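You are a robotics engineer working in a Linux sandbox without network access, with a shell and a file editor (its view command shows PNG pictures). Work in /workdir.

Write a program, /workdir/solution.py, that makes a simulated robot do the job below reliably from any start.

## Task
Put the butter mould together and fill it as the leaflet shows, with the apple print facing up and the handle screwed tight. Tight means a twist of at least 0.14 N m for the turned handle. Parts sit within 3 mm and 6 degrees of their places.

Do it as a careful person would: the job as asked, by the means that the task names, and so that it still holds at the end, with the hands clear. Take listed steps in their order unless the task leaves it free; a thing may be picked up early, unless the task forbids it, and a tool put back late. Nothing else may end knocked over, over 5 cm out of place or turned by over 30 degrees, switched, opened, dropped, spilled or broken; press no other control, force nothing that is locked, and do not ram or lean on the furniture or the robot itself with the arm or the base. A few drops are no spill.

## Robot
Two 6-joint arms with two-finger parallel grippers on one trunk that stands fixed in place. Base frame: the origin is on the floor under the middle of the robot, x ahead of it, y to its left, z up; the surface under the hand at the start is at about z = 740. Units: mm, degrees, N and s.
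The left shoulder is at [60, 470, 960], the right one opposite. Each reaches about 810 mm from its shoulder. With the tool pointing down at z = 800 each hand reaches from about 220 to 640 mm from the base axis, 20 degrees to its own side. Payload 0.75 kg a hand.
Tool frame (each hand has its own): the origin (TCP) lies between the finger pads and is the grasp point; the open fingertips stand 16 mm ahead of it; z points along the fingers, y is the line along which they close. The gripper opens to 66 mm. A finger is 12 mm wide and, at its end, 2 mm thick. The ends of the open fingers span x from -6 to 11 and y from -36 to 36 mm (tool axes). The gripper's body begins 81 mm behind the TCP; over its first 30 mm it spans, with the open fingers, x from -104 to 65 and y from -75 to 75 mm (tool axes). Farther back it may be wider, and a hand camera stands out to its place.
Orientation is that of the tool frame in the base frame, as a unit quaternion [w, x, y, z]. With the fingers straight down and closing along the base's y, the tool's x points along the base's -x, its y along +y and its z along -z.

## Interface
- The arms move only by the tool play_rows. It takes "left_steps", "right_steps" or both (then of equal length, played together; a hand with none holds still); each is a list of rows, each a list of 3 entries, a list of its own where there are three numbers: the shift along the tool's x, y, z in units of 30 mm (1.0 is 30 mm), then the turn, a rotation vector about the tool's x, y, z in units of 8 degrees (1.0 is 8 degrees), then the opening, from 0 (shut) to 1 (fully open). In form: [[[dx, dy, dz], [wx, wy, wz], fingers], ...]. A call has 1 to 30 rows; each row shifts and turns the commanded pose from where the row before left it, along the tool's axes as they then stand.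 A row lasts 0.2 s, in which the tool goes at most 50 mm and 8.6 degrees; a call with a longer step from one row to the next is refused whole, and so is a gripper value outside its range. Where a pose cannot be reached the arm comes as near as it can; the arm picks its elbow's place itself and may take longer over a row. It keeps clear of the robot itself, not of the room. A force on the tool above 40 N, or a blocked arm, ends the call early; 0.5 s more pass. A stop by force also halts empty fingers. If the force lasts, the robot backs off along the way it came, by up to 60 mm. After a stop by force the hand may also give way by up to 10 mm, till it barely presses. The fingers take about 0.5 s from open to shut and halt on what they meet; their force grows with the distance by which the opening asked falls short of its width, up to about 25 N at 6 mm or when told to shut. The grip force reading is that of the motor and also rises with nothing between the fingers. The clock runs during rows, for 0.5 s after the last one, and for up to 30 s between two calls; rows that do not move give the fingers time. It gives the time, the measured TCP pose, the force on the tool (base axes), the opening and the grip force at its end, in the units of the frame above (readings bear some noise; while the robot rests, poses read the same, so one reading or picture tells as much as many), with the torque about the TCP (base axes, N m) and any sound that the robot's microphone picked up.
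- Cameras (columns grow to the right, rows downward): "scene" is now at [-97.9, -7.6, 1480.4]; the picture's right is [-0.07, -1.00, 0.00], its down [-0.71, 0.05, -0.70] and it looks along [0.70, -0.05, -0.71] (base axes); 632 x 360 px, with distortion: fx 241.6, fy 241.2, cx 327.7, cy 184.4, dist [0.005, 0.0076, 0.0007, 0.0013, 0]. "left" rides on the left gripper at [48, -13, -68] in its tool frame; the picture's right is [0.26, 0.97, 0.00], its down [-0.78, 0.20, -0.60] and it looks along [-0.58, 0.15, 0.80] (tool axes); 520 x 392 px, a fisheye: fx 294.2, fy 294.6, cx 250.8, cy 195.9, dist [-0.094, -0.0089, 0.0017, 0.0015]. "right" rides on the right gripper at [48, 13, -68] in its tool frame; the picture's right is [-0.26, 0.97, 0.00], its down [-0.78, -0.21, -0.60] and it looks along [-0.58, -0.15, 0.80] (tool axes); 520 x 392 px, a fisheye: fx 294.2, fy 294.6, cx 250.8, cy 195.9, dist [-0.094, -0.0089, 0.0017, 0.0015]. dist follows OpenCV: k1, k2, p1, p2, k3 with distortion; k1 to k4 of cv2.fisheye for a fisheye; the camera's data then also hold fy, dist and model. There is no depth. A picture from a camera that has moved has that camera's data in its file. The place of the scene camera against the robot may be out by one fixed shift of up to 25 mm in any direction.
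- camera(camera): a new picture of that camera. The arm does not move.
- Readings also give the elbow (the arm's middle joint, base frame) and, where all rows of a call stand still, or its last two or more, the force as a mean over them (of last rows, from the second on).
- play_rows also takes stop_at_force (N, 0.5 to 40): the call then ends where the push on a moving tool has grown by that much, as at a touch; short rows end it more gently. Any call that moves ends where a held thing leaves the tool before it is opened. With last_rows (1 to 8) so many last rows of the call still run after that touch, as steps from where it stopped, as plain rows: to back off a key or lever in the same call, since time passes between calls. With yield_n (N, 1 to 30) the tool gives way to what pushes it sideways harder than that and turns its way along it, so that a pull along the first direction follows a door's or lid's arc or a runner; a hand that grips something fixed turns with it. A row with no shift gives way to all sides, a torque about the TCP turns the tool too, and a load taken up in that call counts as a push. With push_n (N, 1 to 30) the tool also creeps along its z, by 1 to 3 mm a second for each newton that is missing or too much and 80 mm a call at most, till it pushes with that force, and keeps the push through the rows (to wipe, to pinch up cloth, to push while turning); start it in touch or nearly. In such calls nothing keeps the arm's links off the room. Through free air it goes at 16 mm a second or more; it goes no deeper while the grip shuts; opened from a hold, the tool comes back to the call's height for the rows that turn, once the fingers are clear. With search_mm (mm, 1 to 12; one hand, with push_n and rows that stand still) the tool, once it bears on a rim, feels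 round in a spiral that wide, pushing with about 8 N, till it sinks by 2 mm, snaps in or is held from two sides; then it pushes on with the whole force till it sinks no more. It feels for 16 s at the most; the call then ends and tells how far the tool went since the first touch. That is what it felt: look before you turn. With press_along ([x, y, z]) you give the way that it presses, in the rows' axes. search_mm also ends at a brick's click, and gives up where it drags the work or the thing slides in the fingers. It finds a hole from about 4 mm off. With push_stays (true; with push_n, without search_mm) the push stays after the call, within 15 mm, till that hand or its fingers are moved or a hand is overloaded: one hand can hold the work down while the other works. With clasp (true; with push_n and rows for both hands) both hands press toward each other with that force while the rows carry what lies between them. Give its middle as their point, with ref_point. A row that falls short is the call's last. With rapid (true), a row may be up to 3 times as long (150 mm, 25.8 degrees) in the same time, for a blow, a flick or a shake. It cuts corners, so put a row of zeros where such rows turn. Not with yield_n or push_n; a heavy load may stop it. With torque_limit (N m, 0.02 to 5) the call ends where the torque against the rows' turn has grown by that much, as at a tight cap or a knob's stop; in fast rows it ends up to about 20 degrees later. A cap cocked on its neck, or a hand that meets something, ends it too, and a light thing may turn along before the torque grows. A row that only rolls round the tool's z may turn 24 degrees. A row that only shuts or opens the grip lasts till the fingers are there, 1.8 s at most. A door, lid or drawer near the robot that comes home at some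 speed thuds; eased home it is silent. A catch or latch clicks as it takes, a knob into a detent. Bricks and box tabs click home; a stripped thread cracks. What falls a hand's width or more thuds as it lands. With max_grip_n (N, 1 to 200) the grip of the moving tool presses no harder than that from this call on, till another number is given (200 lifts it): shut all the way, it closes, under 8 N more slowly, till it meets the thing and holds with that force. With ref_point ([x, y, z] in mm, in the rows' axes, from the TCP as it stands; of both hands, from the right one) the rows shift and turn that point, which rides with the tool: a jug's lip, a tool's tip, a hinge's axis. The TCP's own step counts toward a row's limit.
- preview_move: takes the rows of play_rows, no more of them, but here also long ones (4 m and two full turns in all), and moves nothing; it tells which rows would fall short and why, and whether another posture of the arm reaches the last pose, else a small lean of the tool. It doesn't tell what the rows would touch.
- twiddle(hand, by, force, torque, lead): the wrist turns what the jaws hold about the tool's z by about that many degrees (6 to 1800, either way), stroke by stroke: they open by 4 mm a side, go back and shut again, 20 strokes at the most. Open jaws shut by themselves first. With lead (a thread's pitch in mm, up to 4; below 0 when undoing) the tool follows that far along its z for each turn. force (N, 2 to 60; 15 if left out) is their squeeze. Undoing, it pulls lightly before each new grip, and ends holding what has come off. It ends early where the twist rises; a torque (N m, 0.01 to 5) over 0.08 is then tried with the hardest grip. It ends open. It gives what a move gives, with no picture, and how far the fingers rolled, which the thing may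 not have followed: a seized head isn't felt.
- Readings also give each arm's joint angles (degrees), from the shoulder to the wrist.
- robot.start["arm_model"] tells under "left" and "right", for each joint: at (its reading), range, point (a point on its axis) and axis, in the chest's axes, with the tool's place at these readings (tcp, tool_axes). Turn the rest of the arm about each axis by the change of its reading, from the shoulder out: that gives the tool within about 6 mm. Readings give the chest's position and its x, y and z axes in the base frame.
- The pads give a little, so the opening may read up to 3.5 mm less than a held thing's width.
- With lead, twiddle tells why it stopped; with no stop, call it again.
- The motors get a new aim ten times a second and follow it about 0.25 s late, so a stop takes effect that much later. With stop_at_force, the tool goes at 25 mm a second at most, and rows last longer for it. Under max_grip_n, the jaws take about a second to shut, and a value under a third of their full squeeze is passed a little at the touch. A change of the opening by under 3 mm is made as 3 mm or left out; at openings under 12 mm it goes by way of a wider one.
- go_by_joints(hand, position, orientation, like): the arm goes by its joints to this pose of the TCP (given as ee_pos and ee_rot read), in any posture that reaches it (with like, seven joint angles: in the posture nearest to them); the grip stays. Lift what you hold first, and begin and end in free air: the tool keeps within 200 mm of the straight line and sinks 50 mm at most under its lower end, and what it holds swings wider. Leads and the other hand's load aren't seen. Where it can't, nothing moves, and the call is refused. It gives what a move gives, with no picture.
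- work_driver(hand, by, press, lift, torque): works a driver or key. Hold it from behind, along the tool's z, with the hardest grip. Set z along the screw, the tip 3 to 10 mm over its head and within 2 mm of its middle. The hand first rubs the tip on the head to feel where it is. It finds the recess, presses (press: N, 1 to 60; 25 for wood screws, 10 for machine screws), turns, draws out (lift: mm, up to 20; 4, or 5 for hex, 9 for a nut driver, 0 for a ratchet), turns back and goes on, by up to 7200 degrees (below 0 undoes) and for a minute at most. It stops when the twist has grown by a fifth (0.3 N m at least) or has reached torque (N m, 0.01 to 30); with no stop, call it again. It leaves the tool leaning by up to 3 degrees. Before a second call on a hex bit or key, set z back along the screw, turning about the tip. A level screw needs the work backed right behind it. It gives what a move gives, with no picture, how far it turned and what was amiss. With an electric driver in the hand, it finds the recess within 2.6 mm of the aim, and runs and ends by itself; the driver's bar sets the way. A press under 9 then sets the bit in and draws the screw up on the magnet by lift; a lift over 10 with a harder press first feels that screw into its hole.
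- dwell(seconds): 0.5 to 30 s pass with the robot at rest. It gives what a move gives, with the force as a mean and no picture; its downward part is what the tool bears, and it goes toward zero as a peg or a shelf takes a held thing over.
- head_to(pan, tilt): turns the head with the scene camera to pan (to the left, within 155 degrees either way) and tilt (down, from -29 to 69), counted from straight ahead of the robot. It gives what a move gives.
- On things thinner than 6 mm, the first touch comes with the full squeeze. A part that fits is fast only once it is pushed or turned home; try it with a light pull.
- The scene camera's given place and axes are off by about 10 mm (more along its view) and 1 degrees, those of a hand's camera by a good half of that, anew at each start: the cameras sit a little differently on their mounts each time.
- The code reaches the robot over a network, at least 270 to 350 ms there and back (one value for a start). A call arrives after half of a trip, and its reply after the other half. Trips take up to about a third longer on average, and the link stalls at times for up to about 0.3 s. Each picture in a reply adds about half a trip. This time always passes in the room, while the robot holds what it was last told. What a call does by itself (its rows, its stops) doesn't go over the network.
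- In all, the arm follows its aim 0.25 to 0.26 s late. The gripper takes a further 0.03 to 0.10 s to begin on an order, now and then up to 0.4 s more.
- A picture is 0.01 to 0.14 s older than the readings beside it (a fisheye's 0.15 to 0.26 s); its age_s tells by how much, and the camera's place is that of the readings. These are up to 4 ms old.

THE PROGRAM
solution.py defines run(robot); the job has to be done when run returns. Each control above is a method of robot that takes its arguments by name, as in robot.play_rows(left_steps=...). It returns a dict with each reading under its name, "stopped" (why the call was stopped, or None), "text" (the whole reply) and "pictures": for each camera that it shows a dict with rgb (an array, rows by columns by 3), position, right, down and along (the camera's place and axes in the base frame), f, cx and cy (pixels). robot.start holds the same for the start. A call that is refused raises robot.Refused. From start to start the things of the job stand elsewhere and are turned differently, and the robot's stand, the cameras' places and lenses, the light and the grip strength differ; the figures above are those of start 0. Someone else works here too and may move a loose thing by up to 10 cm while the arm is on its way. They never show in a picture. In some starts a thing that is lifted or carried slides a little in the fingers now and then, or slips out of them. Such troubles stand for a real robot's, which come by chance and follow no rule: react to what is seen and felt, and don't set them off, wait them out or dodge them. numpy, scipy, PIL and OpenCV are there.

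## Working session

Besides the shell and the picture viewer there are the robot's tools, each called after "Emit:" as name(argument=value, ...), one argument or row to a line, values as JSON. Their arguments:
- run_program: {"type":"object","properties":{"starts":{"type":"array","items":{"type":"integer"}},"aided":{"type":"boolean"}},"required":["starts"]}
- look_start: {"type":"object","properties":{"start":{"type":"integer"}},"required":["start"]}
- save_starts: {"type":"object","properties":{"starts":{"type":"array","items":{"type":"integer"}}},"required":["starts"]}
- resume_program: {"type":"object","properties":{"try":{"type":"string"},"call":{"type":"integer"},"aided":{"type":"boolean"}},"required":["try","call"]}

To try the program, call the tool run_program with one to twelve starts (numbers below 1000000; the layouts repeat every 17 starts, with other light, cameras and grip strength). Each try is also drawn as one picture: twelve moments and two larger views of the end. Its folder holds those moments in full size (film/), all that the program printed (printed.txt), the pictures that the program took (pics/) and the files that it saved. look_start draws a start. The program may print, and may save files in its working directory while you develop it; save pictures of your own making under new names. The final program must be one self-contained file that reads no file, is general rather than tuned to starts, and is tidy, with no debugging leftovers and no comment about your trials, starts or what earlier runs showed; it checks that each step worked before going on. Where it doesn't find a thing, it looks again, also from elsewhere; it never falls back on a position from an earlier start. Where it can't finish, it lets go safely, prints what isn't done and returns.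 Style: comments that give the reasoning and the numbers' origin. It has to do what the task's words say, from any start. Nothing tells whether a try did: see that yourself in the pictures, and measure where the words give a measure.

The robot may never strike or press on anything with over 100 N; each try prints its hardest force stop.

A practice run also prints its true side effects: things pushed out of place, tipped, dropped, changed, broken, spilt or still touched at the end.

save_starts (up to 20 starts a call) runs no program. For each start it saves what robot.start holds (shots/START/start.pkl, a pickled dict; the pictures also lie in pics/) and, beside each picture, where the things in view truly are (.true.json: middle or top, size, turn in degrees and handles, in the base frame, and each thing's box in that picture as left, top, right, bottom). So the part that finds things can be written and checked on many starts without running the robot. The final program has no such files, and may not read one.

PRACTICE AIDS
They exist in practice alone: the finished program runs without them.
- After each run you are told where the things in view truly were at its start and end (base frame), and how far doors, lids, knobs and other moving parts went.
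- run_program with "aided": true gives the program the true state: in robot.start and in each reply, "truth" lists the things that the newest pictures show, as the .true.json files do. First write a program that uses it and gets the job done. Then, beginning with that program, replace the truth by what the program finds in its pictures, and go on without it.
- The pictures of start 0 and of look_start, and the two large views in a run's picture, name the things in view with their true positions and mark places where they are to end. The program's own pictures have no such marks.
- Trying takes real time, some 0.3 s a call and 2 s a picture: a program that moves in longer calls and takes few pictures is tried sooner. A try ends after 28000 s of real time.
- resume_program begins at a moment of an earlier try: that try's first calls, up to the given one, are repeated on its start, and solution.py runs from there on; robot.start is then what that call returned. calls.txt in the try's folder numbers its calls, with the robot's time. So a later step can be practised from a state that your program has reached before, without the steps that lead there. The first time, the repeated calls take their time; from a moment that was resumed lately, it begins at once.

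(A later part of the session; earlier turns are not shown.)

View /workdir/tmp/a.png

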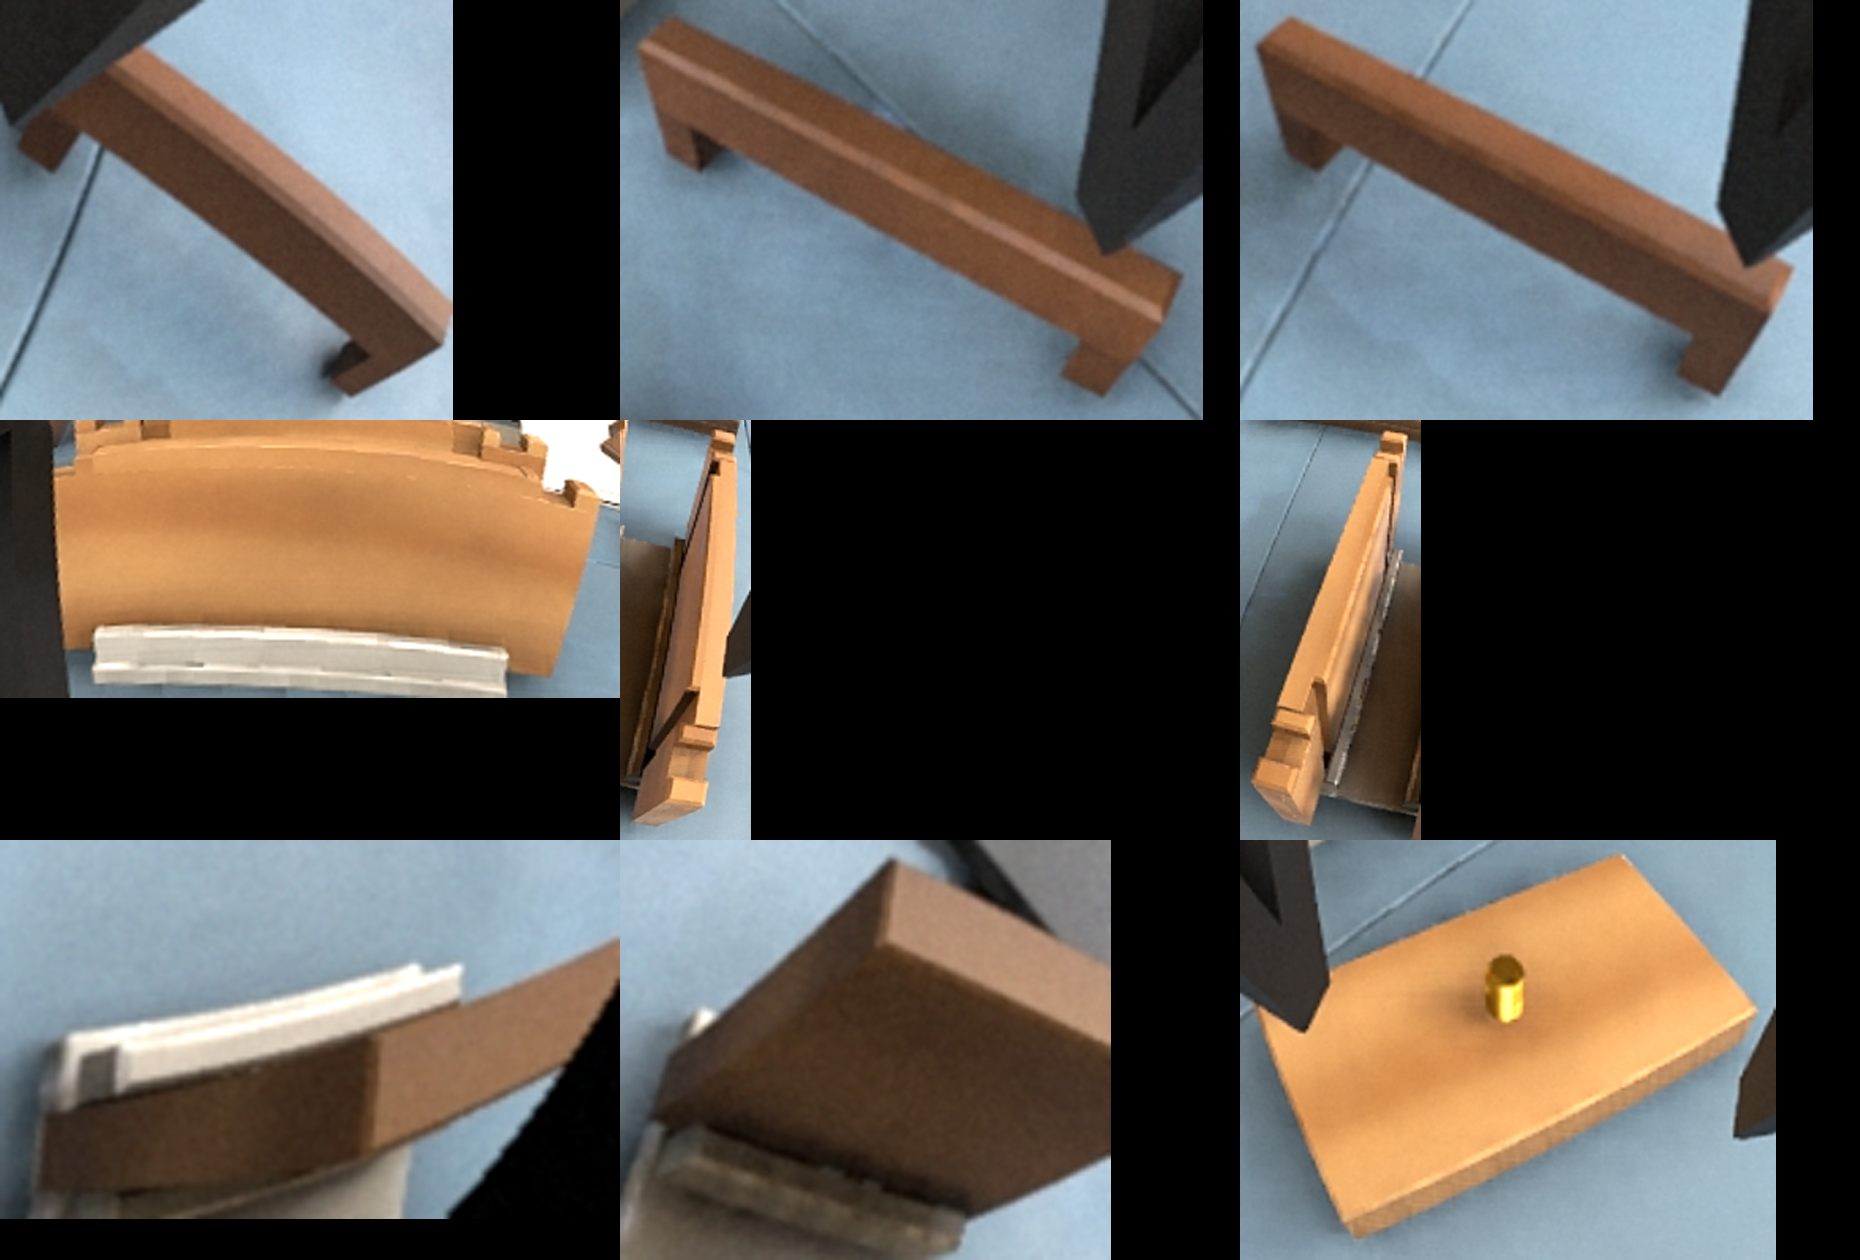

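```bash
cd /workdir && ls && wc -l src/*.py dev/*.py && cat src/a_geometry.py src/b_shapes.py
```

```text
dev
pics
runs
shots
solution.py
src
start0
tmp
   126 src/a_geometry.py
   169 src/b_shapes.py
   145 src/c_vision.py
   243 src/d_world.py
   127 src/e_find.py
   102 src/f_arm.py
   173 src/g_plan.py
   151 src/h_job.py
    58 dev/ba.py
    59 dev/ba2.py
     6 dev/build.py
    10 dev/cl.py
    22 dev/crops.py
    43 dev/dbg.py
    25 dev/f1.py
    69 dev/fing.py
    12 dev/jl.py
    29 dev/k1.py
    19 dev/k2.py
    21 dev/kin0.py
    27 dev/lay.py
    33 dev/models0.py
    16 dev/mont.py
     3 dev/note.py
    19 dev/p1.py
    14 dev/p2.py
    19 dev/rec.py
    23 dev/rect.py
    56 dev/replay.py
     4 dev/show.py
  1234 dev/sol.py
    19 dev/t1.py
    18 dev/t2.py
    44 dev/t3.py
   138 dev/vis0.py
    43 dev/x_1.py
    13 dev/x_2.py
    18 dev/x_survey.py
    86 dev/xlib.py
  3436 total
import contextlib
import functools
import itertools

import cv2
import numpy as np
from scipy.spatial.transform import Rotation

TABLE = 740.0  # height of the work top; all lengths are in mm, all angles in degrees


class Trouble(Exception):
    """A step could not be done as planned."""


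# ------------------------------------------------------------------ geometry

def pose(R=None, p=None):
    T = np.eye(4)
    if R is not None:
        T[:3, :3] = R
    if p is not None:
        T[:3, 3] = p
    return T


def inv(T):
    return np.linalg.inv(T)


def turn(x=0.0, y=0.0, z=0.0):
    """The pose turned by the rotation vector (x, y, z)."""
    return pose(cv2.Rodrigues(np.radians([x, y, z], dtype=float))[0])


def shift(x=0.0, y=0.0, z=0.0):
    return pose(None, (x, y, z))


def step(v):
    """The pose given by three shifts and a rotation vector."""
    return shift(*v[:3]) @ turn(*v[3:])


def unstep(T):
    return np.r_[T[:3, 3], Rotation.from_matrix(T[:3, :3]).as_rotvec(degrees=True)]


def apply(T, P):
    return np.asarray(P, float) @ T[:3, :3].T + T[:3, 3]


def adjoint(T):
    """Takes a small step in the axes of T to the same step in the axes that T is given in."""
    R, A = T[:3, :3], np.zeros((6, 6))
    A[:3, :3] = A[3:, 3:] = R
    A[:3, 3:] = np.radians(np.cross(T[:3, 3], R.T).T)
    return A


def unit(v):
    return v / (np.linalg.norm(v, axis=-1, keepdims=True) + 1e-12)


def heading(v):
    return float(np.degrees(np.arctan2(v[1], v[0])))


def wrap(angle):
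    return (angle + 180.0) % 360.0 - 180.0


def flat(x, y, yaw, height=0.0):
    """The pose of a thing that stands level, so high above the table."""
    return shift(x, y, TABLE + height) @ turn(z=yaw)


def ramp(value, low, high):
    return np.clip((value - low) / (high - low), 0.0, 1.0)


DOWN = turn(y=180)  # the tool pointing down, its camera on the side of -x

# ---------------------------------------------------------------- kinematics
# Link lengths and joint ranges are those of robot.start["arm_model"]. The left arm mirrors
# the right one in the signs of its readings only, so both use the same formulae here.

SHOULDER = {"left": np.array([60.0, 470.0, 960.0]), "right": np.array([60.0, -470.0, 960.0])}
UPPER_ARM, FOREARM, WRIST_TO_TCP, ELBOW_KINK = 305.85, 300.0, 199.73, 11.227
# Inside the ranges, and clear of the straight elbow and the straight wrist.
JOINT_LOW = np.array([-150.0, -90.0, 20.0, -120.0, 12.0, -172.0])
JOINT_HIGH = np.array([150.0, 69.5, 160.0, 120.0, 124.0, 172.0])
JOINT_MARGIN = np.array([30.0, 15.0, 35.0, 30.0, 25.0, 25.0])  # nearer to a limit than this, work gets awkward


def chain(side, q):
    """The tool's pose, and a point and the direction of each joint's axis."""
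    waist = shift(*SHOULDER[side]) @ turn(z=q[0])
    elbow = waist @ turn(y=q[1] + ELBOW_KINK) @ shift(z=UPPER_ARM)
    wrist = elbow @ turn(y=q[2] - ELBOW_KINK) @ shift(z=FOREARM) @ turn(z=q[3])
    tool = wrist @ turn(y=q[4]) @ turn(z=q[5]) @ shift(z=WRIST_TO_TCP)
    points = np.array([T[:3, 3] for T in (waist, waist, elbow, wrist, wrist, wrist)])
    axes = np.array([waist[:3, 2], waist[:3, 1], waist[:3, 1], wrist[:3, 2], wrist[:3, 1], tool[:3, 2]])
    return tool, points, axes


def solve_joints(side, T):
    """Joint angles (elbow up) for one tool pose or a stack of them; too far gives a straight elbow."""
    R = T[..., :3, :3]
    w = T[..., :3, 3] - WRIST_TO_TCP * R[..., 2] - SHOULDER[side]
    waist = np.arctan2(w[..., 1], w[..., 0])
    bend = np.arccos(np.clip(((w * w).sum(-1) - UPPER_ARM ** 2 - FOREARM ** 2) / (2 * UPPER_ARM * FOREARM), -1, 1))
    lean = (np.arctan2(np.hypot(w[..., 0], w[..., 1]), w[..., 2])
            - np.arctan2(FOREARM * np.sin(bend), UPPER_ARM + FOREARM * np.cos(bend)))
    x, y, z = np.moveaxis(R, (-2, -1), (0, 1))  # the tool's axes are turned back into the forearm's
    x, y = np.cos(waist) * x + np.sin(waist) * y, np.cos(waist) * y - np.sin(waist) * x
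    x, z = np.cos(lean + bend) * x - np.sin(lean + bend) * z, np.cos(lean + bend) * z + np.sin(lean + bend) * x
    q = np.stack([waist, lean, bend, np.arctan2(y[2], x[2]), np.arccos(np.clip(z[2], -1, 1)), np.arctan2(z[1], -z[0])], -1)
    return np.degrees(q) + [0, -ELBOW_KINK, ELBOW_KINK, 0, 0, 0]


def joint_room(q):
    """How far the tightest joint is from its limit, in margins; below zero the pose is out of reach."""
    return (np.minimum(q - JOINT_LOW, JOINT_HIGH - q) / JOINT_MARGIN).min(-1)


# -------------------------------------------------------------------- shapes

class Shape:
    """A solid made of boxes (x0, x1, y0, y1, z0, z1) and turned pieces (x, y, [(z, radius), ...]).

    It keeps points along its edges, each with the edge's direction and the normals of the two
    faces that meet there. Rings (x, y, z, radius) are circles that show on a top face.
    """

    def __init__(self, colour, boxes=(), turned=(), rings=(), bevel=1.0):
        self.colour = colour
        self.boxes = np.array([[b[0::2], b[1::2]] for b in boxes], float).reshape(-1, 2, 3)
        self.turned = [(np.array([x, y], float), np.array(profile, float)) for x, y, profile in turned]
        blocks = [[[*(c - p[:, 1].max()), p[0, 0]], [*(c + p[:, 1].max()), p[-1, 0]]] for c, p in self.turned]
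        self.blocks = np.concatenate([self.boxes, np.reshape(blocks, (-1, 2, 3))])
        self.low, self.high = self.blocks[:, 0].min(0), self.blocks[:, 1].max(0)
        self.middle, self.radius = (self.low + self.high) / 2, np.linalg.norm(self.high - self.low) / 2
        edges = [e for box in self.boxes for e in self._box_edges(box, bevel)]
        for centre, profile in self.turned:
            line = np.vstack([[profile[0, 0], 0], profile, [profile[-1, 0], 0]])
            normals = unit(np.diff(line, axis=0)[:, ::-1] * [-1, 1])
            edges += [self._ring(*centre, z, r, a, b) for (z, r), a, b in zip(profile, normals, normals[1:])]
        edges += [self._ring(*ring, (1, 0), (1, 0)) for ring in rings]
        self.edge = np.concatenate([np.full(len(e[0]), i) for i, e in enumerate(edges)])
        self.points, self.along, self.face_a, self.face_b, self.convex, self.bevel = map(np.concatenate, zip(*edges))
        self.skin = self._skin()

    def _box_edges(self, box, bevel):
        for a in range(3):
            d, u, v = np.roll(np.eye(3), -a, axis=0)
            length = (box[1] - box[0]) @ d - 2 * (bevel + 1)
            n = int(length / 3.7) + 1
            run = np.outer(box[0] @ d + bevel + 1 + length * (np.arange(n) + 0.5) / n, d)
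            signs = np.array([(1, 1), (1, -1), (-1, 1), (-1, -1)])
            for P in (run + box[i] * u + box[j] * v for i in (0, 1) for j in (0, 1)):
                # Of the four quarters round a real edge, one (convex) or three (concave) are solid.
                solid = np.stack([self._in_boxes(P + 0.2 * (i * u + j * v)) for i, j in signs], 1)
                real = solid.sum(1) % 2 == 1
                convex = solid[real].sum(1) == 1
                out = np.where(convex[:, None], -signs[solid[real].argmax(1)], signs[solid[real].argmin(1)])
                yield P[real], np.tile(d, (real.sum(), 1)), out[:, :1] * u, out[:, 1:] * v, convex, convex * bevel

    @staticmethod
    def _ring(x, y, z, radius, normal_a, normal_b):
        n = 24 if radius > 8 else 12
        angle = np.arange(n) * 2 * np.pi / n
        out, up = np.c_[np.cos(angle), np.sin(angle), np.zeros(n)], np.array([0.0, 0.0, 1.0])
        a, b = (rise * up + outward * out for rise, outward in (normal_a, normal_b))
        return [x, y, z] + radius * out, np.cross(up, out), a, b, np.ones(n, bool), np.zeros(n)

    def _in_boxes(self, P):
        return ((P[:, None] > self.boxes[:, 0]) & (P[:, None] < self.boxes[:, 1])).all(2).any(1)

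    def _skin(self):
        """Points spread through the solid, a little under its surface, for colour and clearance tests."""
        grids = [np.stack(np.meshgrid(*(np.linspace(a + 2, b - 2, int((b - a) / 12) + 2) for a, b in box.T)), -1)
                 for box in self.boxes]
        for centre, profile in self.turned:
            for z in np.linspace(profile[0, 0] + 2, profile[-1, 0] - 2, 5):
                grids.append(self._ring(*centre, z, np.interp(z, *profile.T) - 2, (0, 1), (0, 1))[0])
        return np.vstack([g.reshape(-1, 3) for g in grids])

    def outline(self, eye):
        """Edge points that face the eye: place, direction, outward direction (on the silhouette), edge number."""
        view = eye - self.points
        sees_a, sees_b = (self.face_a * view).sum(1) > 0, (self.face_b * view).sum(1) > 0
        corner = self.face_a + self.face_b
        out = unit(np.cross(self.along, view))
        out *= (np.sign((out * corner).sum(1)) * (sees_a != sees_b))[:, None]
        # A rounded edge shows where the line of sight grazes it, or else at its middle.
        P = self.points + self.bevel[:, None] * (np.where((sees_a != sees_b)[:, None], out, unit(corner)) - corner)
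        keep = np.where(self.convex, sees_a | sees_b, sees_a & sees_b)
        parts = [(P[keep], self.along[keep], out[keep], self.edge[keep])]
        for centre, profile in self.turned:
            for (z0, r0), (z1, r1) in zip(profile, profile[1:]):
                slope, t = (r1 - r0) / (z1 - z0), np.array([[0.2], [0.5], [0.8]])
                grazing = (r0 + slope * (eye[2] - z0)) / np.linalg.norm(eye[:2] - centre)
                for sign in (1, -1) if abs(grazing) < 1 else ():
                    angle = np.radians(heading(eye[:2] - centre)) + sign * np.arccos(grazing)
                    u = np.array([np.cos(angle), np.sin(angle)])
                    parts.append((np.c_[centre + (r0 + (r1 - r0) * t) * u, z0 + (z1 - z0) * t],
                                  np.tile(unit(np.r_[slope * u, 1]), (3, 1)), np.tile(unit(np.r_[u, -slope]), (3, 1)),
                                  np.full(3, self.edge[-1] + len(parts))))
        return [np.concatenate(column) for column in zip(*parts)]

    def hides(self, eye, P):
        """Which of the points lie behind the solid, seen from the eye."""
        far = np.linalg.norm(P - eye, axis=1)
        ray = (P - eye) / far[:, None] + 1e-9
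        thin = 0.2  # lets the solid's own silhouette through
        a, b = ((corner - eye) / ray[:, None] for corner in (self.blocks[:, 0] + thin, self.blocks[:, 1] - thin))
        enter, leave = np.minimum(a, b).max(2), np.minimum(np.maximum(a, b).min(2), far[:, None] - 2.0)
        hit = (enter < leave) & (leave > 0)
        for k, (centre, profile) in enumerate(self.turned, len(self.boxes)):
            i = np.nonzero(hit[:, k])[0]
            Q = eye + ray[i] * np.linspace(enter[i, k], leave[i, k], 16)[..., None]
            inside = np.linalg.norm(Q[..., :2] - centre, axis=-1) < np.interp(Q[..., 2], *profile.T) - 0.3
            hit[i, k] = inside.any(0)
        return hit.any(1)

    def distance(self, P):
        """Distance of each point from the solid, below zero inside it."""
        d = np.maximum(self.blocks[:, 0] - P[..., None, :], P[..., None, :] - self.blocks[:, 1])
        return (np.linalg.norm(np.maximum(d, 0), axis=-1) + np.minimum(d.max(-1), 0)).min(-1)


def both(*boxes, axis):
    """The boxes and their mirror images along x (axis 0) or y (axis 1)."""
    i = 2 * axis
    return [c for b in boxes for c in (b, (*b[:i], -b[i + 1], -b[i], *b[i + 2:]))]


def make_shapes(g):
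    rack = lambda length, width, slot, gap, rail: Shape("grey", [(-length, length, -width, width, 0, 8)] + both(
        (-length, length, slot + gap, slot + gap + rail, 8, g.rh), (-length, length, slot - gap - rail, slot - gap, 8, g.rh), axis=1))
    return {
        "base": Shape("wood", [(-g.bl, g.bl, -g.bw, g.bw, 0, g.sf), (-g.sl, g.sl, -g.si, g.si, g.sf, g.bh)]
                      + both((-g.sl, g.sl, g.so, g.bw, g.sf, g.bh), axis=1) + both((g.sl, g.bl, -g.bw, g.bw, g.sf, g.bh), axis=0),
                      [(x, 0, [(g.bh, g.pr), (g.pt, g.pr)]) for x in (-g.px, g.px)], bevel=g.bev),
        "print": Shape("wood", [(-g.pL, g.pL, -g.pW, g.pW, 0, g.pH)], rings=[(x, 0, g.pH, 5.0) for x in (-g.hx, g.hx)], bevel=g.bev),
        "side": Shape("wood", [(-g.gx0, g.gx0, -g.sT, g.sT, 0, g.sH)] + both(
            (g.gx0, g.gx1, -g.sT, g.gf, 0, g.sH), (g.gx1, g.n0, -g.sT, g.sT, 0, g.sH), (g.n0, g.n1, -g.sT, g.sT, 0, g.st), (g.n1, g.sL, -g.sT, g.sT, 0, g.sH), axis=0), bevel=g.bev),
        "end": Shape("wood", [(-g.eT, g.eT, -g.eW, g.eW, 0, g.eH)], bevel=g.bev),
        "clamp": Shape("wood", [(-g.cT, g.cT, -g.ci, g.ci, g.cb, g.cH)] + both((-g.cT, g.cT, g.ci, g.cL, 0, g.cH), axis=1), bevel=g.bev),
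        "butter": Shape("butter", [(-g.uL, g.uL, -g.uW, g.uW, 0, g.uH)], bevel=g.ubev),
        "press": Shape("wood", [(-g.qL, g.qL, -g.qW, g.qW, 0, g.ph)], [(0, 0, [(g.ph, g.sr), (g.stud, g.sr)])], bevel=g.bev),
        "handle": Shape("wood", turned=[(0, 0, [(0, g.hr0), (g.h1, g.hr0), (g.h2, g.hr1), (g.h3, g.hr1), (g.h4, g.hR), (g.h5, g.hR), (g.h6, g.hr2)])]),
        "slate": Shape("grey", [(-65, 65, -42, 42, 0, 7)]),
        "long rack": rack(70, 44, g.sp, g.rg, g.rw), "short rack": rack(30, 41, g.sp2, g.rg2, g.rw),
    }


DIM = dict(bev=0.0, bl=108, bw=61.8, sf=13, bh=22, sl=89.2, si=29, so=42.4, px=39, pr=3.7, pt=31, pL=50, pW=28.5, pH=11.8, hx=38.8, hr=4.2,
           gx0=51.1, gx1=62.3, gf=2.1, sT=6, sH=75, n0=68.4, n1=79.6, st=68.5, sL=88, eT=5, eW=32.9, eH=65, cT=5, ci=42.6, cb=18, cH=34.8, cL=52,
           uL=49.1, uW=27, uH=44.2, ubev=3.5, qL=50.2, qW=28.2, ph=15, sr=3.75, stud=28.5,
           hr0=12.8, h1=4, h2=10, hr1=9.9, h3=15, h4=22.3, hR=16.7, h5=36.8, h6=42, hr2=10, rh=19.4, sp=28.1, sp2=26.1, rg=7.4, rg2=6.1, rw=6.1)
SHAPES = make_shapes(type("G", (), DIM))


class Fingers:
    """The two fingers at one opening, as the hand's own camera sees them (measured in its pictures)."""

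    colour = "dark"
    middle, radius = np.zeros(3), 40.0
    # Corners of one finger: x, distance outward from the pad's face, z.
    TIP = [(-1.3, -0.1, 16.0), (8.3, 0.0, 16.2), (8.3, 1.9, 16.4), (-1.3, 1.9, 16.0)]
    WAIST = [(-17.5, 4.2, -30.0), (15.0, 4.2, -30.0), (17.8, 21.5, -30.0), (-17.5, 21.5, -30.0)]
    ROOT = [(-32.0, 8.0, -72.0), (24.0, 8.0, -72.0), (26.0, 40.0, -72.0), (-32.0, 40.0, -72.0)]

    def __init__(self, width):
        self.width = width
        self.corners = [(np.array([self.TIP, self.WAIST, self.ROOT]) + [0, width / 2, 0]) * [1, s, 1] for s in (1, -1)]
        self.skin = np.vstack([np.linspace(tip.mean(0), waist.mean(0), 12)[1:] for tip, waist, _ in self.corners])

    def outline(self, eye):
        parts = []
        for tip, waist, _ in self.corners:
            for a, b, n in ((tip[0], waist[0], 16), (tip[0], tip[1], 3), (tip[2], (tip[2] + 2 * waist[2]) / 3, 16)):
                P = np.linspace(a, b, n + 3)[2:-1]
                out = unit(np.cross(b - a, eye - P))
                out *= np.sign((out * (P - (tip.mean(0) + waist.mean(0)) / 2)).sum(1))[:, None]
                parts.append((P, np.tile(unit(b - a), (n, 1)), out, np.full(n, len(parts))))
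        return [np.concatenate(column) for column in zip(*parts)]

    def hulls(self):
        """Points along the edges of each finger's two convex pieces."""
        return [np.linspace(c[i], c[i + 1], 6).reshape(-1, 3) for c in self.corners for i in (0, 1)]
```

```bash
cd /workdir && cat src/c_vision.py src/d_world.py
```

```text
# ------------------------------------------------------------------ pictures

class Picture:
    """One camera picture with its lens model and the colour maps that the search works on."""

    def __init__(self, data, arm=None):
        self.arm, self.joints = arm, arm and arm.q.copy()
        self.focal, self.centre = np.array([data["f"], data["fy"]]), np.array([data["cx"], data["cy"]])
        self.lens, self.fisheye = data["dist"], data["model"] == "fisheye"
        self.rgb = cv2.GaussianBlur(np.asarray(data["rgb"], np.float32), (0, 0), 0.6)
        self.size = np.array(self.rgb.shape[1::-1])
        self.blocked = self.rgb.max(2) < 6  # the black corners of a fisheye; the robot is added later
        r, g, b = cv2.split(self.rgb)
        # Warmth is counted from the blue table's own, which takes out the colour cast: then slate
        # shows 0.12, the racks 0.19, wood and butter over 0.28. Green tells butter from wood.
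        warmth, green = (r - b) / (r + b + 20), (g - b) / np.maximum(r - b, 10)
        blue = warmth[warmth < -0.04]
        warmth = warmth - (np.median(blue) if blue.size > 0.03 * r.size else -0.11)
        table, warm, yellow = 1 - ramp(warmth, 0.03, 0.08), ramp(warmth, 0.17, 0.3), ramp(green, 0.57, 0.68)
        bright = self.rgb.max(2) / np.percentile(self.rgb.max(2), 75)
        self.maps = {"wood": warm * (1 - yellow), "butter": warm * yellow, "table": table,
                     "grey": (1 - table) * (1 - ramp(warmth, 0.22, 0.34)),
                     "dark": (1 - warm) * (1 - ramp(bright, 0.4, 0.65)), "shade": np.log(self.rgb.mean(2) + 12) * 3}
        self.slopes = {}

    def project(self, P):
        """Pixels of points given in the camera's axes (OpenCV's two lens models)."""
        k, xy = self.lens, P[..., :2]
        if self.fisheye:
            r = np.hypot(P[..., 0], P[..., 1]) + 1e-9
            angle = np.minimum(np.arctan2(r, P[..., 2]), 1.4)
            xy = xy * (angle * np.polyval([*k[3::-1], 1], angle ** 2) / r)[..., None]
        else:
            xy = xy / np.maximum(P[..., 2:], 1.0)
            r = np.minimum((xy * xy).sum(-1, keepdims=True), 9.0)
            xy = xy * (1 + r * (k[0] + r * k[1]) + 2 * (xy @ [k[3], k[2]])[..., None]) + r * [k[3], k[2]]
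        return xy * self.focal + self.centre

    def sample(self, image, uv, outside=0.0):
        """The image's values at pixels of shape (..., n, 2)."""
        grid = uv.reshape(-1, uv.shape[-2], 2).astype(np.float32)
        values = cv2.remap(image, grid, None, cv2.INTER_LINEAR, borderValue=(outside,) * 4)
        return values.reshape(uv.shape[:-1] + image.shape[2:])

    def clear(self, uv):
        """Which pixels lie well inside the picture and are not covered by the robot."""
        i = np.clip(uv, 0, self.size - 1).astype(int)
        return ((uv > 5) & (uv < self.size - 6)).all(-1) & ~self.blocked[i[..., 1], i[..., 0]]

    def slope(self, name, blur):
        """Gradient of a colour map, scaled so that a full step gives 1 at any blur."""
        if (name, blur) not in self.slopes:
            gy, gx = np.gradient(cv2.GaussianBlur(self.maps[name].astype(np.float32), (0, 0), blur))
            self.slopes[name, blur] = np.dstack([gx, gy]) * np.float32(2.5 * np.hypot(blur, 0.8))
        return self.slopes[name, blur]

    def find_edges(self, uv, normal, spread):
        """How far along each normal the likeliest edge lies, in pixels, and how sure it is (0 to 1)."""
        k = np.arange(-int(2.5 * spread) - 2.5, int(2.5 * spread) + 2.6, 0.5)
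        lines = uv[:, None] + k[:, None] * normal[:, None]
        along = (normal[:, ::-1] * [1, -1])[:, None]
        colours = sum(self.sample(self.rgb, lines + j * along) for j in (-1.5, -0.5, 0.5, 1.5)) / 4
        change = np.linalg.norm(colours[:, 3:] - colours[:, :-3], axis=2)
        contrast = change / (np.linalg.norm(colours[:, 3:] + colours[:, :-3], axis=2) / 2 + 30)
        before, here, after, contrast, k = change[:, :-2], change[:, 1:-1], change[:, 2:], contrast[:, 1:-1], k[2:-3] + 0.25
        sure = (here >= before) & (here > after) & (contrast > 0.025)  # 2.5 % is above the grain
        sure = sure * contrast ** 2 / (contrast ** 2 + 0.06 ** 2)
        best = np.arange(len(uv)), (sure * np.exp(-0.5 * (k / spread) ** 2)).argmax(1)
        between = 0.25 * (before - after)[best] / np.minimum((before - 2 * here + after)[best], -1e-6)
        return k[best[1]] + np.clip(between, -0.25, 0.25), sure[best]


class Sighting:
    """The edges of a shape that a picture should show when the shape has pose T in the camera's axes."""

    def __init__(self, picture, shape, T, others=()):
        self.picture, self.shape = picture, shape
        columns = shape.outline(inv(T)[:3, 3])
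        P = apply(T, np.vstack([columns[0], shape.skin]))
        seen = picture.clear(picture.project(P)) & (P[:, 2] > 0.35 * np.linalg.norm(P, axis=1))
        n = len(columns[0])
        for other, U in others:
            i = np.nonzero(seen[:n] if other is shape and U is T else seen)[0]
            seen[i] = ~other.hides(inv(U)[:3, 3], apply(inv(U), P[i]))
        self.points, self.along, self.out, self.edge = (c[seen[:n]] for c in columns)
        self.skin, self.in_view = shape.skin[seen[n:]], seen[n:].mean()

    def linearise(self, T):
        """Pixels and normals of the edge points, and how the pixels move with a small step of T."""
        P, R, project = apply(T, self.points), T[:3, :3], self.picture.project
        uv = project(P)
        move = np.stack([(project(P + 0.01 * R[:, i]) - uv) / 0.01 for i in range(3)], -1)
        normal = unit(np.einsum("nij,nj->ni", move, self.along))[:, ::-1] * [1, -1]
        normal *= np.where(np.einsum("ni,nij,nj->n", normal, move, self.out) < 0, -1, 1)[:, None]
        return uv, normal, np.concatenate([move, np.radians(np.cross(self.points[:, None], move))], -1)

    def search(self, T, cov, random):
        """The step from T, drawn from its covariance, that lays the edges best on the picture's."""
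        picture, colour = self.picture, self.shape.colour
        values, vectors = np.linalg.eigh(cov)
        root, x = vectors * np.sqrt(np.maximum(values, 0)), np.zeros(6)
        pick = random.permutation(len(self.points))[:160]
        rim = self.out[pick].any(1)
        _, normal, J = (c[pick] for c in self.linearise(T))
        spread = np.sqrt(((J @ root) ** 2).sum((1, 2)).mean())
        draws = random.normal(size=(int(np.clip(150 * spread, 300, 2500)), 6)) * 1.2
        for blur in [b for b in (8, 4, 2) if b < 0.6 * spread] + [2, 1, 1, 1]:
            steps = draws @ root.T
            R = Rotation.from_rotvec(steps[:, 3:], degrees=True).as_matrix()
            uv = picture.project(apply(T, self.points[pick] @ R.transpose(0, 2, 1) + steps[:, None, :3]))
            # Across the silhouette the part's colour has to end; inner edges only change in shade.
            score = np.clip(-(picture.sample(picture.slope(colour, blur), uv) * normal).sum(-1), -0.3, 0.8) * rim
            if blur <= 2:
                score = score + 0.6 * np.tanh(np.abs((picture.sample(picture.slope("shade", blur), uv) * normal).sum(-1)) * 2)
            elite = draws[np.argsort(0.004 * (draws ** 2).sum(1) - score.mean(1))[:20]]
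            x = root @ elite[0]
            scatter = (random.normal(size=(280, 20)) @ (elite - elite.mean(0))) / 7
            draws = np.vstack([elite, elite[random.integers(10, size=280)] + scatter
                               + random.normal(size=(280, 6)) * 0.3 * blur / max(spread, 1)])
        return x

    def refine(self, T, cov, x):
        """Gauss-Newton from step x. Gives the step, the picture's information on it and the share of edges found."""
        for spread in (2.0, 1.4, 1.0, 1.0):
            uv, normal, J = self.linearise(T @ step(x))
            J = np.einsum("ni,nij->nj", normal, J)
            offset, sure = self.picture.find_edges(uv, normal, spread)
            offset, previous = offset + J @ x, x
            for _ in range(3):
                miss = offset - J @ x
                weight = sure / (1 + (miss / (0.6 * spread)) ** 2) ** 2 * np.where(self.out.any(1), 1.0, 0.5)
                # An edge's points share its error (about 0.3 pixel), so a long edge counts little more than a short one.
                weight /= 0.3 ** 2 * (2 + 0.5 * np.bincount(self.edge, weight)[self.edge])
                information, pull = J.T @ (J * weight[:, None]), J.T @ (weight * offset)
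                x = cov @ np.linalg.solve(np.eye(6) + information @ cov, pull)
        found = np.minimum(2 * sure, 1) * (np.abs(offset - J @ x) < 1.1)
        share = np.average(found, weights=np.where(self.out.any(1), 1.0, 0.5))
        return x, information, pull, share * ramp(self.colour_share(T @ step(x)), 0.2, 0.7)

    def colour_share(self, T):
        """The share of the part's surface that shows its colour."""
        uv = self.picture.project(apply(T, self.skin))
        return self.picture.sample(self.picture.maps[self.shape.colour], uv[None]).mean() if len(uv) else 1.0


# ----------------------------------------------------------------- estimator
# The arms read several degrees off, and the fits leave about a millimetre of play. So one Kalman
# filter carries everything that is uncertain: each arm's joint offsets, each camera's mount and
# each part's pose, as a tree of frames. Every picture corrects all of them together.

class Frame:
    """A pose relative to a parent frame (None: the room), with six uncertain numbers."""

    def __init__(self, world, parent, local, sigma):
        self.world, self.parent, self.local = world, parent, local
        self.slot = slice(len(world.cov), len(world.cov) + 6)
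        world.frames.append(self)
        world.cov = np.pad(world.cov, (0, 6))
        world.cov[self.slot, self.slot] = np.diag(np.square(sigma))

    def pose(self):
        return self.local if self.parent is None else self.parent.pose() @ self.local

    def own_motion(self):
        return adjoint(self.pose())

    def motion(self):
        """How this frame moves in the room with each of the filter's numbers."""
        G = np.zeros((6, len(self.world.cov))) if self.parent is None else self.parent.motion()
        G[:, self.slot] = self.own_motion()
        return G

    def relative(self, other):
        """How this frame moves against another (None: the room), in its own axes."""
        return adjoint(inv(self.pose())) @ (self.motion() - (0 if other is None else other.motion()))

    def correct(self, x):
        self.local = self.local @ step(x)

    def loosen(self, sigma, keep=1.0, axes=None):
        """Adds uncertainty along the given axes (a pose in the room); keep is the share of the old error that stays."""
        A = np.eye(6) if axes is None else adjoint(inv(self.pose()) @ axes)
        F, cov = A @ np.diag(np.ones(6) * keep) @ np.linalg.inv(A), self.world.cov
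        cov[self.slot] = F @ cov[self.slot]
        cov[:, self.slot] = cov[:, self.slot] @ F.T
        cov[self.slot, self.slot] += A @ np.diag(np.square(sigma)) @ A.T

    def set_pose(self, T):
        self.local = T if self.parent is None else inv(self.parent.pose()) @ T

    def attach(self, parent):
        """From now on this frame moves with another one."""
        T, F = self.pose(), np.eye(len(self.world.cov))
        F[self.slot] = self.relative(parent)
        self.world.cov = F @ self.world.cov @ F.T
        self.parent = parent
        self.set_pose(T)

    def rides_on(self, other):
        return self is other or (self.parent is not None and self.parent.rides_on(other))


class Joints(Frame):
    """The end of an arm; its uncertain numbers are the offsets of the six joint readings."""

    def __init__(self, world, parent, side, q):
        super().__init__(world, parent, chain(side, q)[0], [1.0, 1.5, 1.5, 2.0, 2.0, 2.5])
        self.side, self.q, self.offset = side, q, np.zeros(6)

    def own_motion(self):
        _, points, axes = chain(self.side, self.q + self.offset)
        return adjoint(self.parent.pose()) @ np.vstack([np.radians(np.cross(points, axes)).T, axes.T])

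    def correct(self, x):
        self.offset = self.offset + x
        self.local = chain(self.side, self.q + self.offset)[0]


class Body(Frame):
    def __init__(self, world, kind, parent, local, sigma):
        super().__init__(world, parent, local, sigma)
        self.kind, self.shape = kind, SHAPES[kind]
        world.bodies.append(self)

    def middle(self):
        return apply(self.pose(), self.shape.middle)


class Linkage:
    """The frames of one arm: its foot, its joints, the tool and the camera on it."""

    # The cameras' nominal mounts, from the poses that come with their pictures.
    MOUNT = {"left": (47.362, -12.531, -67.542, -31.157, -23.953, 72.406),
             "right": (47.593, 12.637, -68.495, -25.668, -33.379, 100.801)}
    DRIFT = np.array([0.5, 0.5, 0.5, 0.15, 0.15, 0.15])  # what fixed joint offsets leave unexplained

    def __init__(self, world, side, q):
        self.world, self.side, self.width = world, side, 66.0
        self.foot = Frame(world, None, np.eye(4), [1.0, 1.0, 1.0, 0.05, 0.05, 0.05])
        self.joints = Joints(world, self.foot, side, q)
        self.tool = Frame(world, self.joints, np.eye(4), self.DRIFT)
        self.camera = Frame(world, self.tool, step(self.MOUNT[side]), [5, 5, 5, 0.4, 0.4, 0.4])
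        world.arms.append(self)

    @property
    def q(self):
        return self.joints.q

    @property
    def other(self):
        return self.world.arms[self is self.world.arms[0]]

    def moved_to(self, q):
        """Takes new joint readings. The unexplained part of the error is forgotten over some 25 degrees of travel."""
        keep = np.exp(-np.linalg.norm((q - self.q) * [1, 1, 1, 0.5, 0.5, 0.5]) / 25 - 0.01)
        self.joints.q = q
        self.joints.correct(np.zeros(6))
        self.tool.local = step(keep * unstep(self.tool.local))
        self.tool.loosen(self.DRIFT * np.sqrt(1 - keep ** 2), keep)

    def joints_for(self, T):
        """The readings at which the tool truly has pose T (or each pose of a stack)."""
        return solve_joints(self.side, inv(self.foot.local) @ T @ inv(self.tool.local)) - self.joints.offset

    def pose_at(self, q):
        """The tool's true pose at the readings q."""
        return self.foot.local @ chain(self.side, q + self.joints.offset)[0] @ self.tool.local

    def hulls(self):
        """The arm as convex clouds of points in the room."""
        T, points = self.tool.pose(), chain(self.side, self.q)[1]
        palm = np.array([(x, y, z) for x in (-60, 0, 70) for y in (-75, 0, 75) for z in (-81, -130)])
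        ball = 55 * np.vstack([np.eye(3), -np.eye(3)])
        links = [(points[0], points[2]), (points[2], points[3]), (points[3], apply(T, (0, 0, -120)))]
        return ([apply(T, h) for h in Fingers(self.width).hulls()],
                [apply(T, palm)] + [(np.linspace(a, b, 5)[:, None] + ball).reshape(-1, 3) for a, b in links])


class World:
    def __init__(self):
        self.cov, self.frames, self.bodies, self.arms = np.zeros((0, 0)), [], [], []
        self.random = np.random.default_rng(0)
        self.scene_camera = None
        self.relief = np.zeros(GRID.shape[:2])  # heights of unknown things on the table

    def save(self):
        return self.cov.copy(), list(self.bodies), [(f, dict(f.__dict__)) for f in self.frames]

    def restore(self, saved):
        self.cov, self.bodies, self.frames = saved[0].copy(), list(saved[1]), [f for f, _ in saved[2]]
        for frame, state in saved[2]:
            frame.__dict__.update(state)

    def camera_of(self, picture):
        """The picture's camera, with its arm set back to where it was at the time."""
        if picture.arm is None:
            return self.scene_camera
        if not np.array_equal(picture.arm.q, picture.joints):
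            picture.arm.moved_to(picture.joints)
        return picture.arm.camera

    @contextlib.contextmanager
    def reviewing(self):
        """Old pictures set the arms back; this brings them up to date afterwards."""
        now = [arm.q for arm in self.arms]
        yield
        for arm, q in zip(self.arms, now):
            arm.moved_to(q)

    def mask_robot(self, picture):
        to_camera, mask = inv(self.camera_of(picture).pose()), picture.blocked.astype(np.uint8)
        for arm in self.arms:
            fingers, rest = arm.hulls()
            for hull in fingers if arm is picture.arm else fingers + rest:
                P = apply(to_camera, hull)
                P = P[P[:, 2] > -0.2 * np.linalg.norm(P, axis=1)] if arm is picture.arm else P[P[:, 2] > 20]
                if len(P) > 2:
                    cv2.fillConvexPoly(mask, cv2.convexHull(picture.project(P).round().astype(np.int32)), 1)
        picture.blocked = cv2.dilate(mask, cv2.getStructuringElement(cv2.MORPH_ELLIPSE, (9, 9))) > 0

    def absorb(self, H, information, pull):
        """The Kalman update for a measurement of the six numbers H x, given in information form."""
        gain = self.cov @ H.T @ np.linalg.inv(np.eye(6) + information @ H @ self.cov @ H.T)
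        x = gain @ pull
        cov = self.cov - gain @ information @ H @ self.cov
        self.cov = (cov + cov.T) / 2
        for frame in self.frames:
            frame.correct(x[frame.slot])

    def sighting(self, picture, shape, T, ignore=()):
        """What the picture should show of a shape at T (camera's axes), among the known bodies."""
        to_camera, others = inv(self.camera_of(picture).pose()), [(shape, T)]
        here = apply(T, shape.middle)
        for body in self.bodies:
            U = to_camera @ body.pose()
            there = apply(U, body.shape.middle)
            apart = np.arccos(np.clip(unit(here) @ unit(there), -1, 1))
            if body not in ignore and apart < 1.6 * (shape.radius / np.linalg.norm(here) + body.shape.radius / np.linalg.norm(there)):
                others.append((body.shape, U))
        return Sighting(picture, shape, T, others)

    def match(self, picture, frame, sight, least=0.55):
        """Fits a frame's shape to the picture and, if it fits, corrects the filter.

        sight(T) gives the Sighting for a pose. Returns the share of edges found; None if too little is in view.
        """
        camera = self.camera_of(picture)
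        T, H = inv(camera.pose()) @ frame.pose(), frame.relative(camera)
        cov, seen, x = H @ self.cov @ H.T, sight(T), np.zeros(6)
        if len(seen.points) < 20:
            return None
        _, normal, J = seen.linearise(T)
        spread = np.sqrt(np.einsum("nij,jk,nik->n", J, cov, J).mean())  # in pixels
        wide = spread > 5  # a wide search can mistake one edge for another unless most of the shape is in view
        starts = [(seen, x)] if spread < 12 else []
        if spread > 1.2 and (not wide or seen.in_view >= 0.5):
            x = seen.search(T, cov, self.random)
            starts.append((sight(T @ step(x)), x))
        fits = [seen.refine(T, cov, x) for seen, x in starts if len(seen.points) >= 20]
        if not fits:
            return None
        x, information, pull, share = max(fits, key=lambda fit: fit[3])
        if wide:
            if seen.in_view < 0.5 and share < 0.8:
                return None
            least = max(least, 0.7)
        if share >= least:
            self.absorb(H, information, pull)
            if np.abs(x).max() > 1.5:
                # A large correction is not linear in the filter's numbers: make the rest of it as well.
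                H = frame.relative(camera)
                rest = unstep(inv(inv(camera.pose()) @ frame.pose()) @ T @ step(x))
                x = self.cov @ H.T @ np.linalg.solve(H @ self.cov @ H.T + 1e-6 * np.eye(6), rest)
                for f in self.frames:
                    f.correct(x[f.slot])
        return share if share >= least else 0.0

    def see(self, picture, body, least=0.55):
        return self.match(picture, body, lambda T: self.sighting(picture, body.shape, T, [body]), least)

    def observe(self, picture, first=()):
        """Matches all bodies near enough to be measured, the largest in the picture first."""
        eye = self.camera_of(picture).pose()[:3, 3]
        size = {b: b.shape.radius / np.linalg.norm(b.middle() - eye) for b in self.bodies}
        near = [b for b in self.bodies if np.linalg.norm(b.middle() - eye) < 520 and b not in first]
        return {b: self.see(picture, b) for b in [*first, *sorted(near, key=size.get, reverse=True)]}
```

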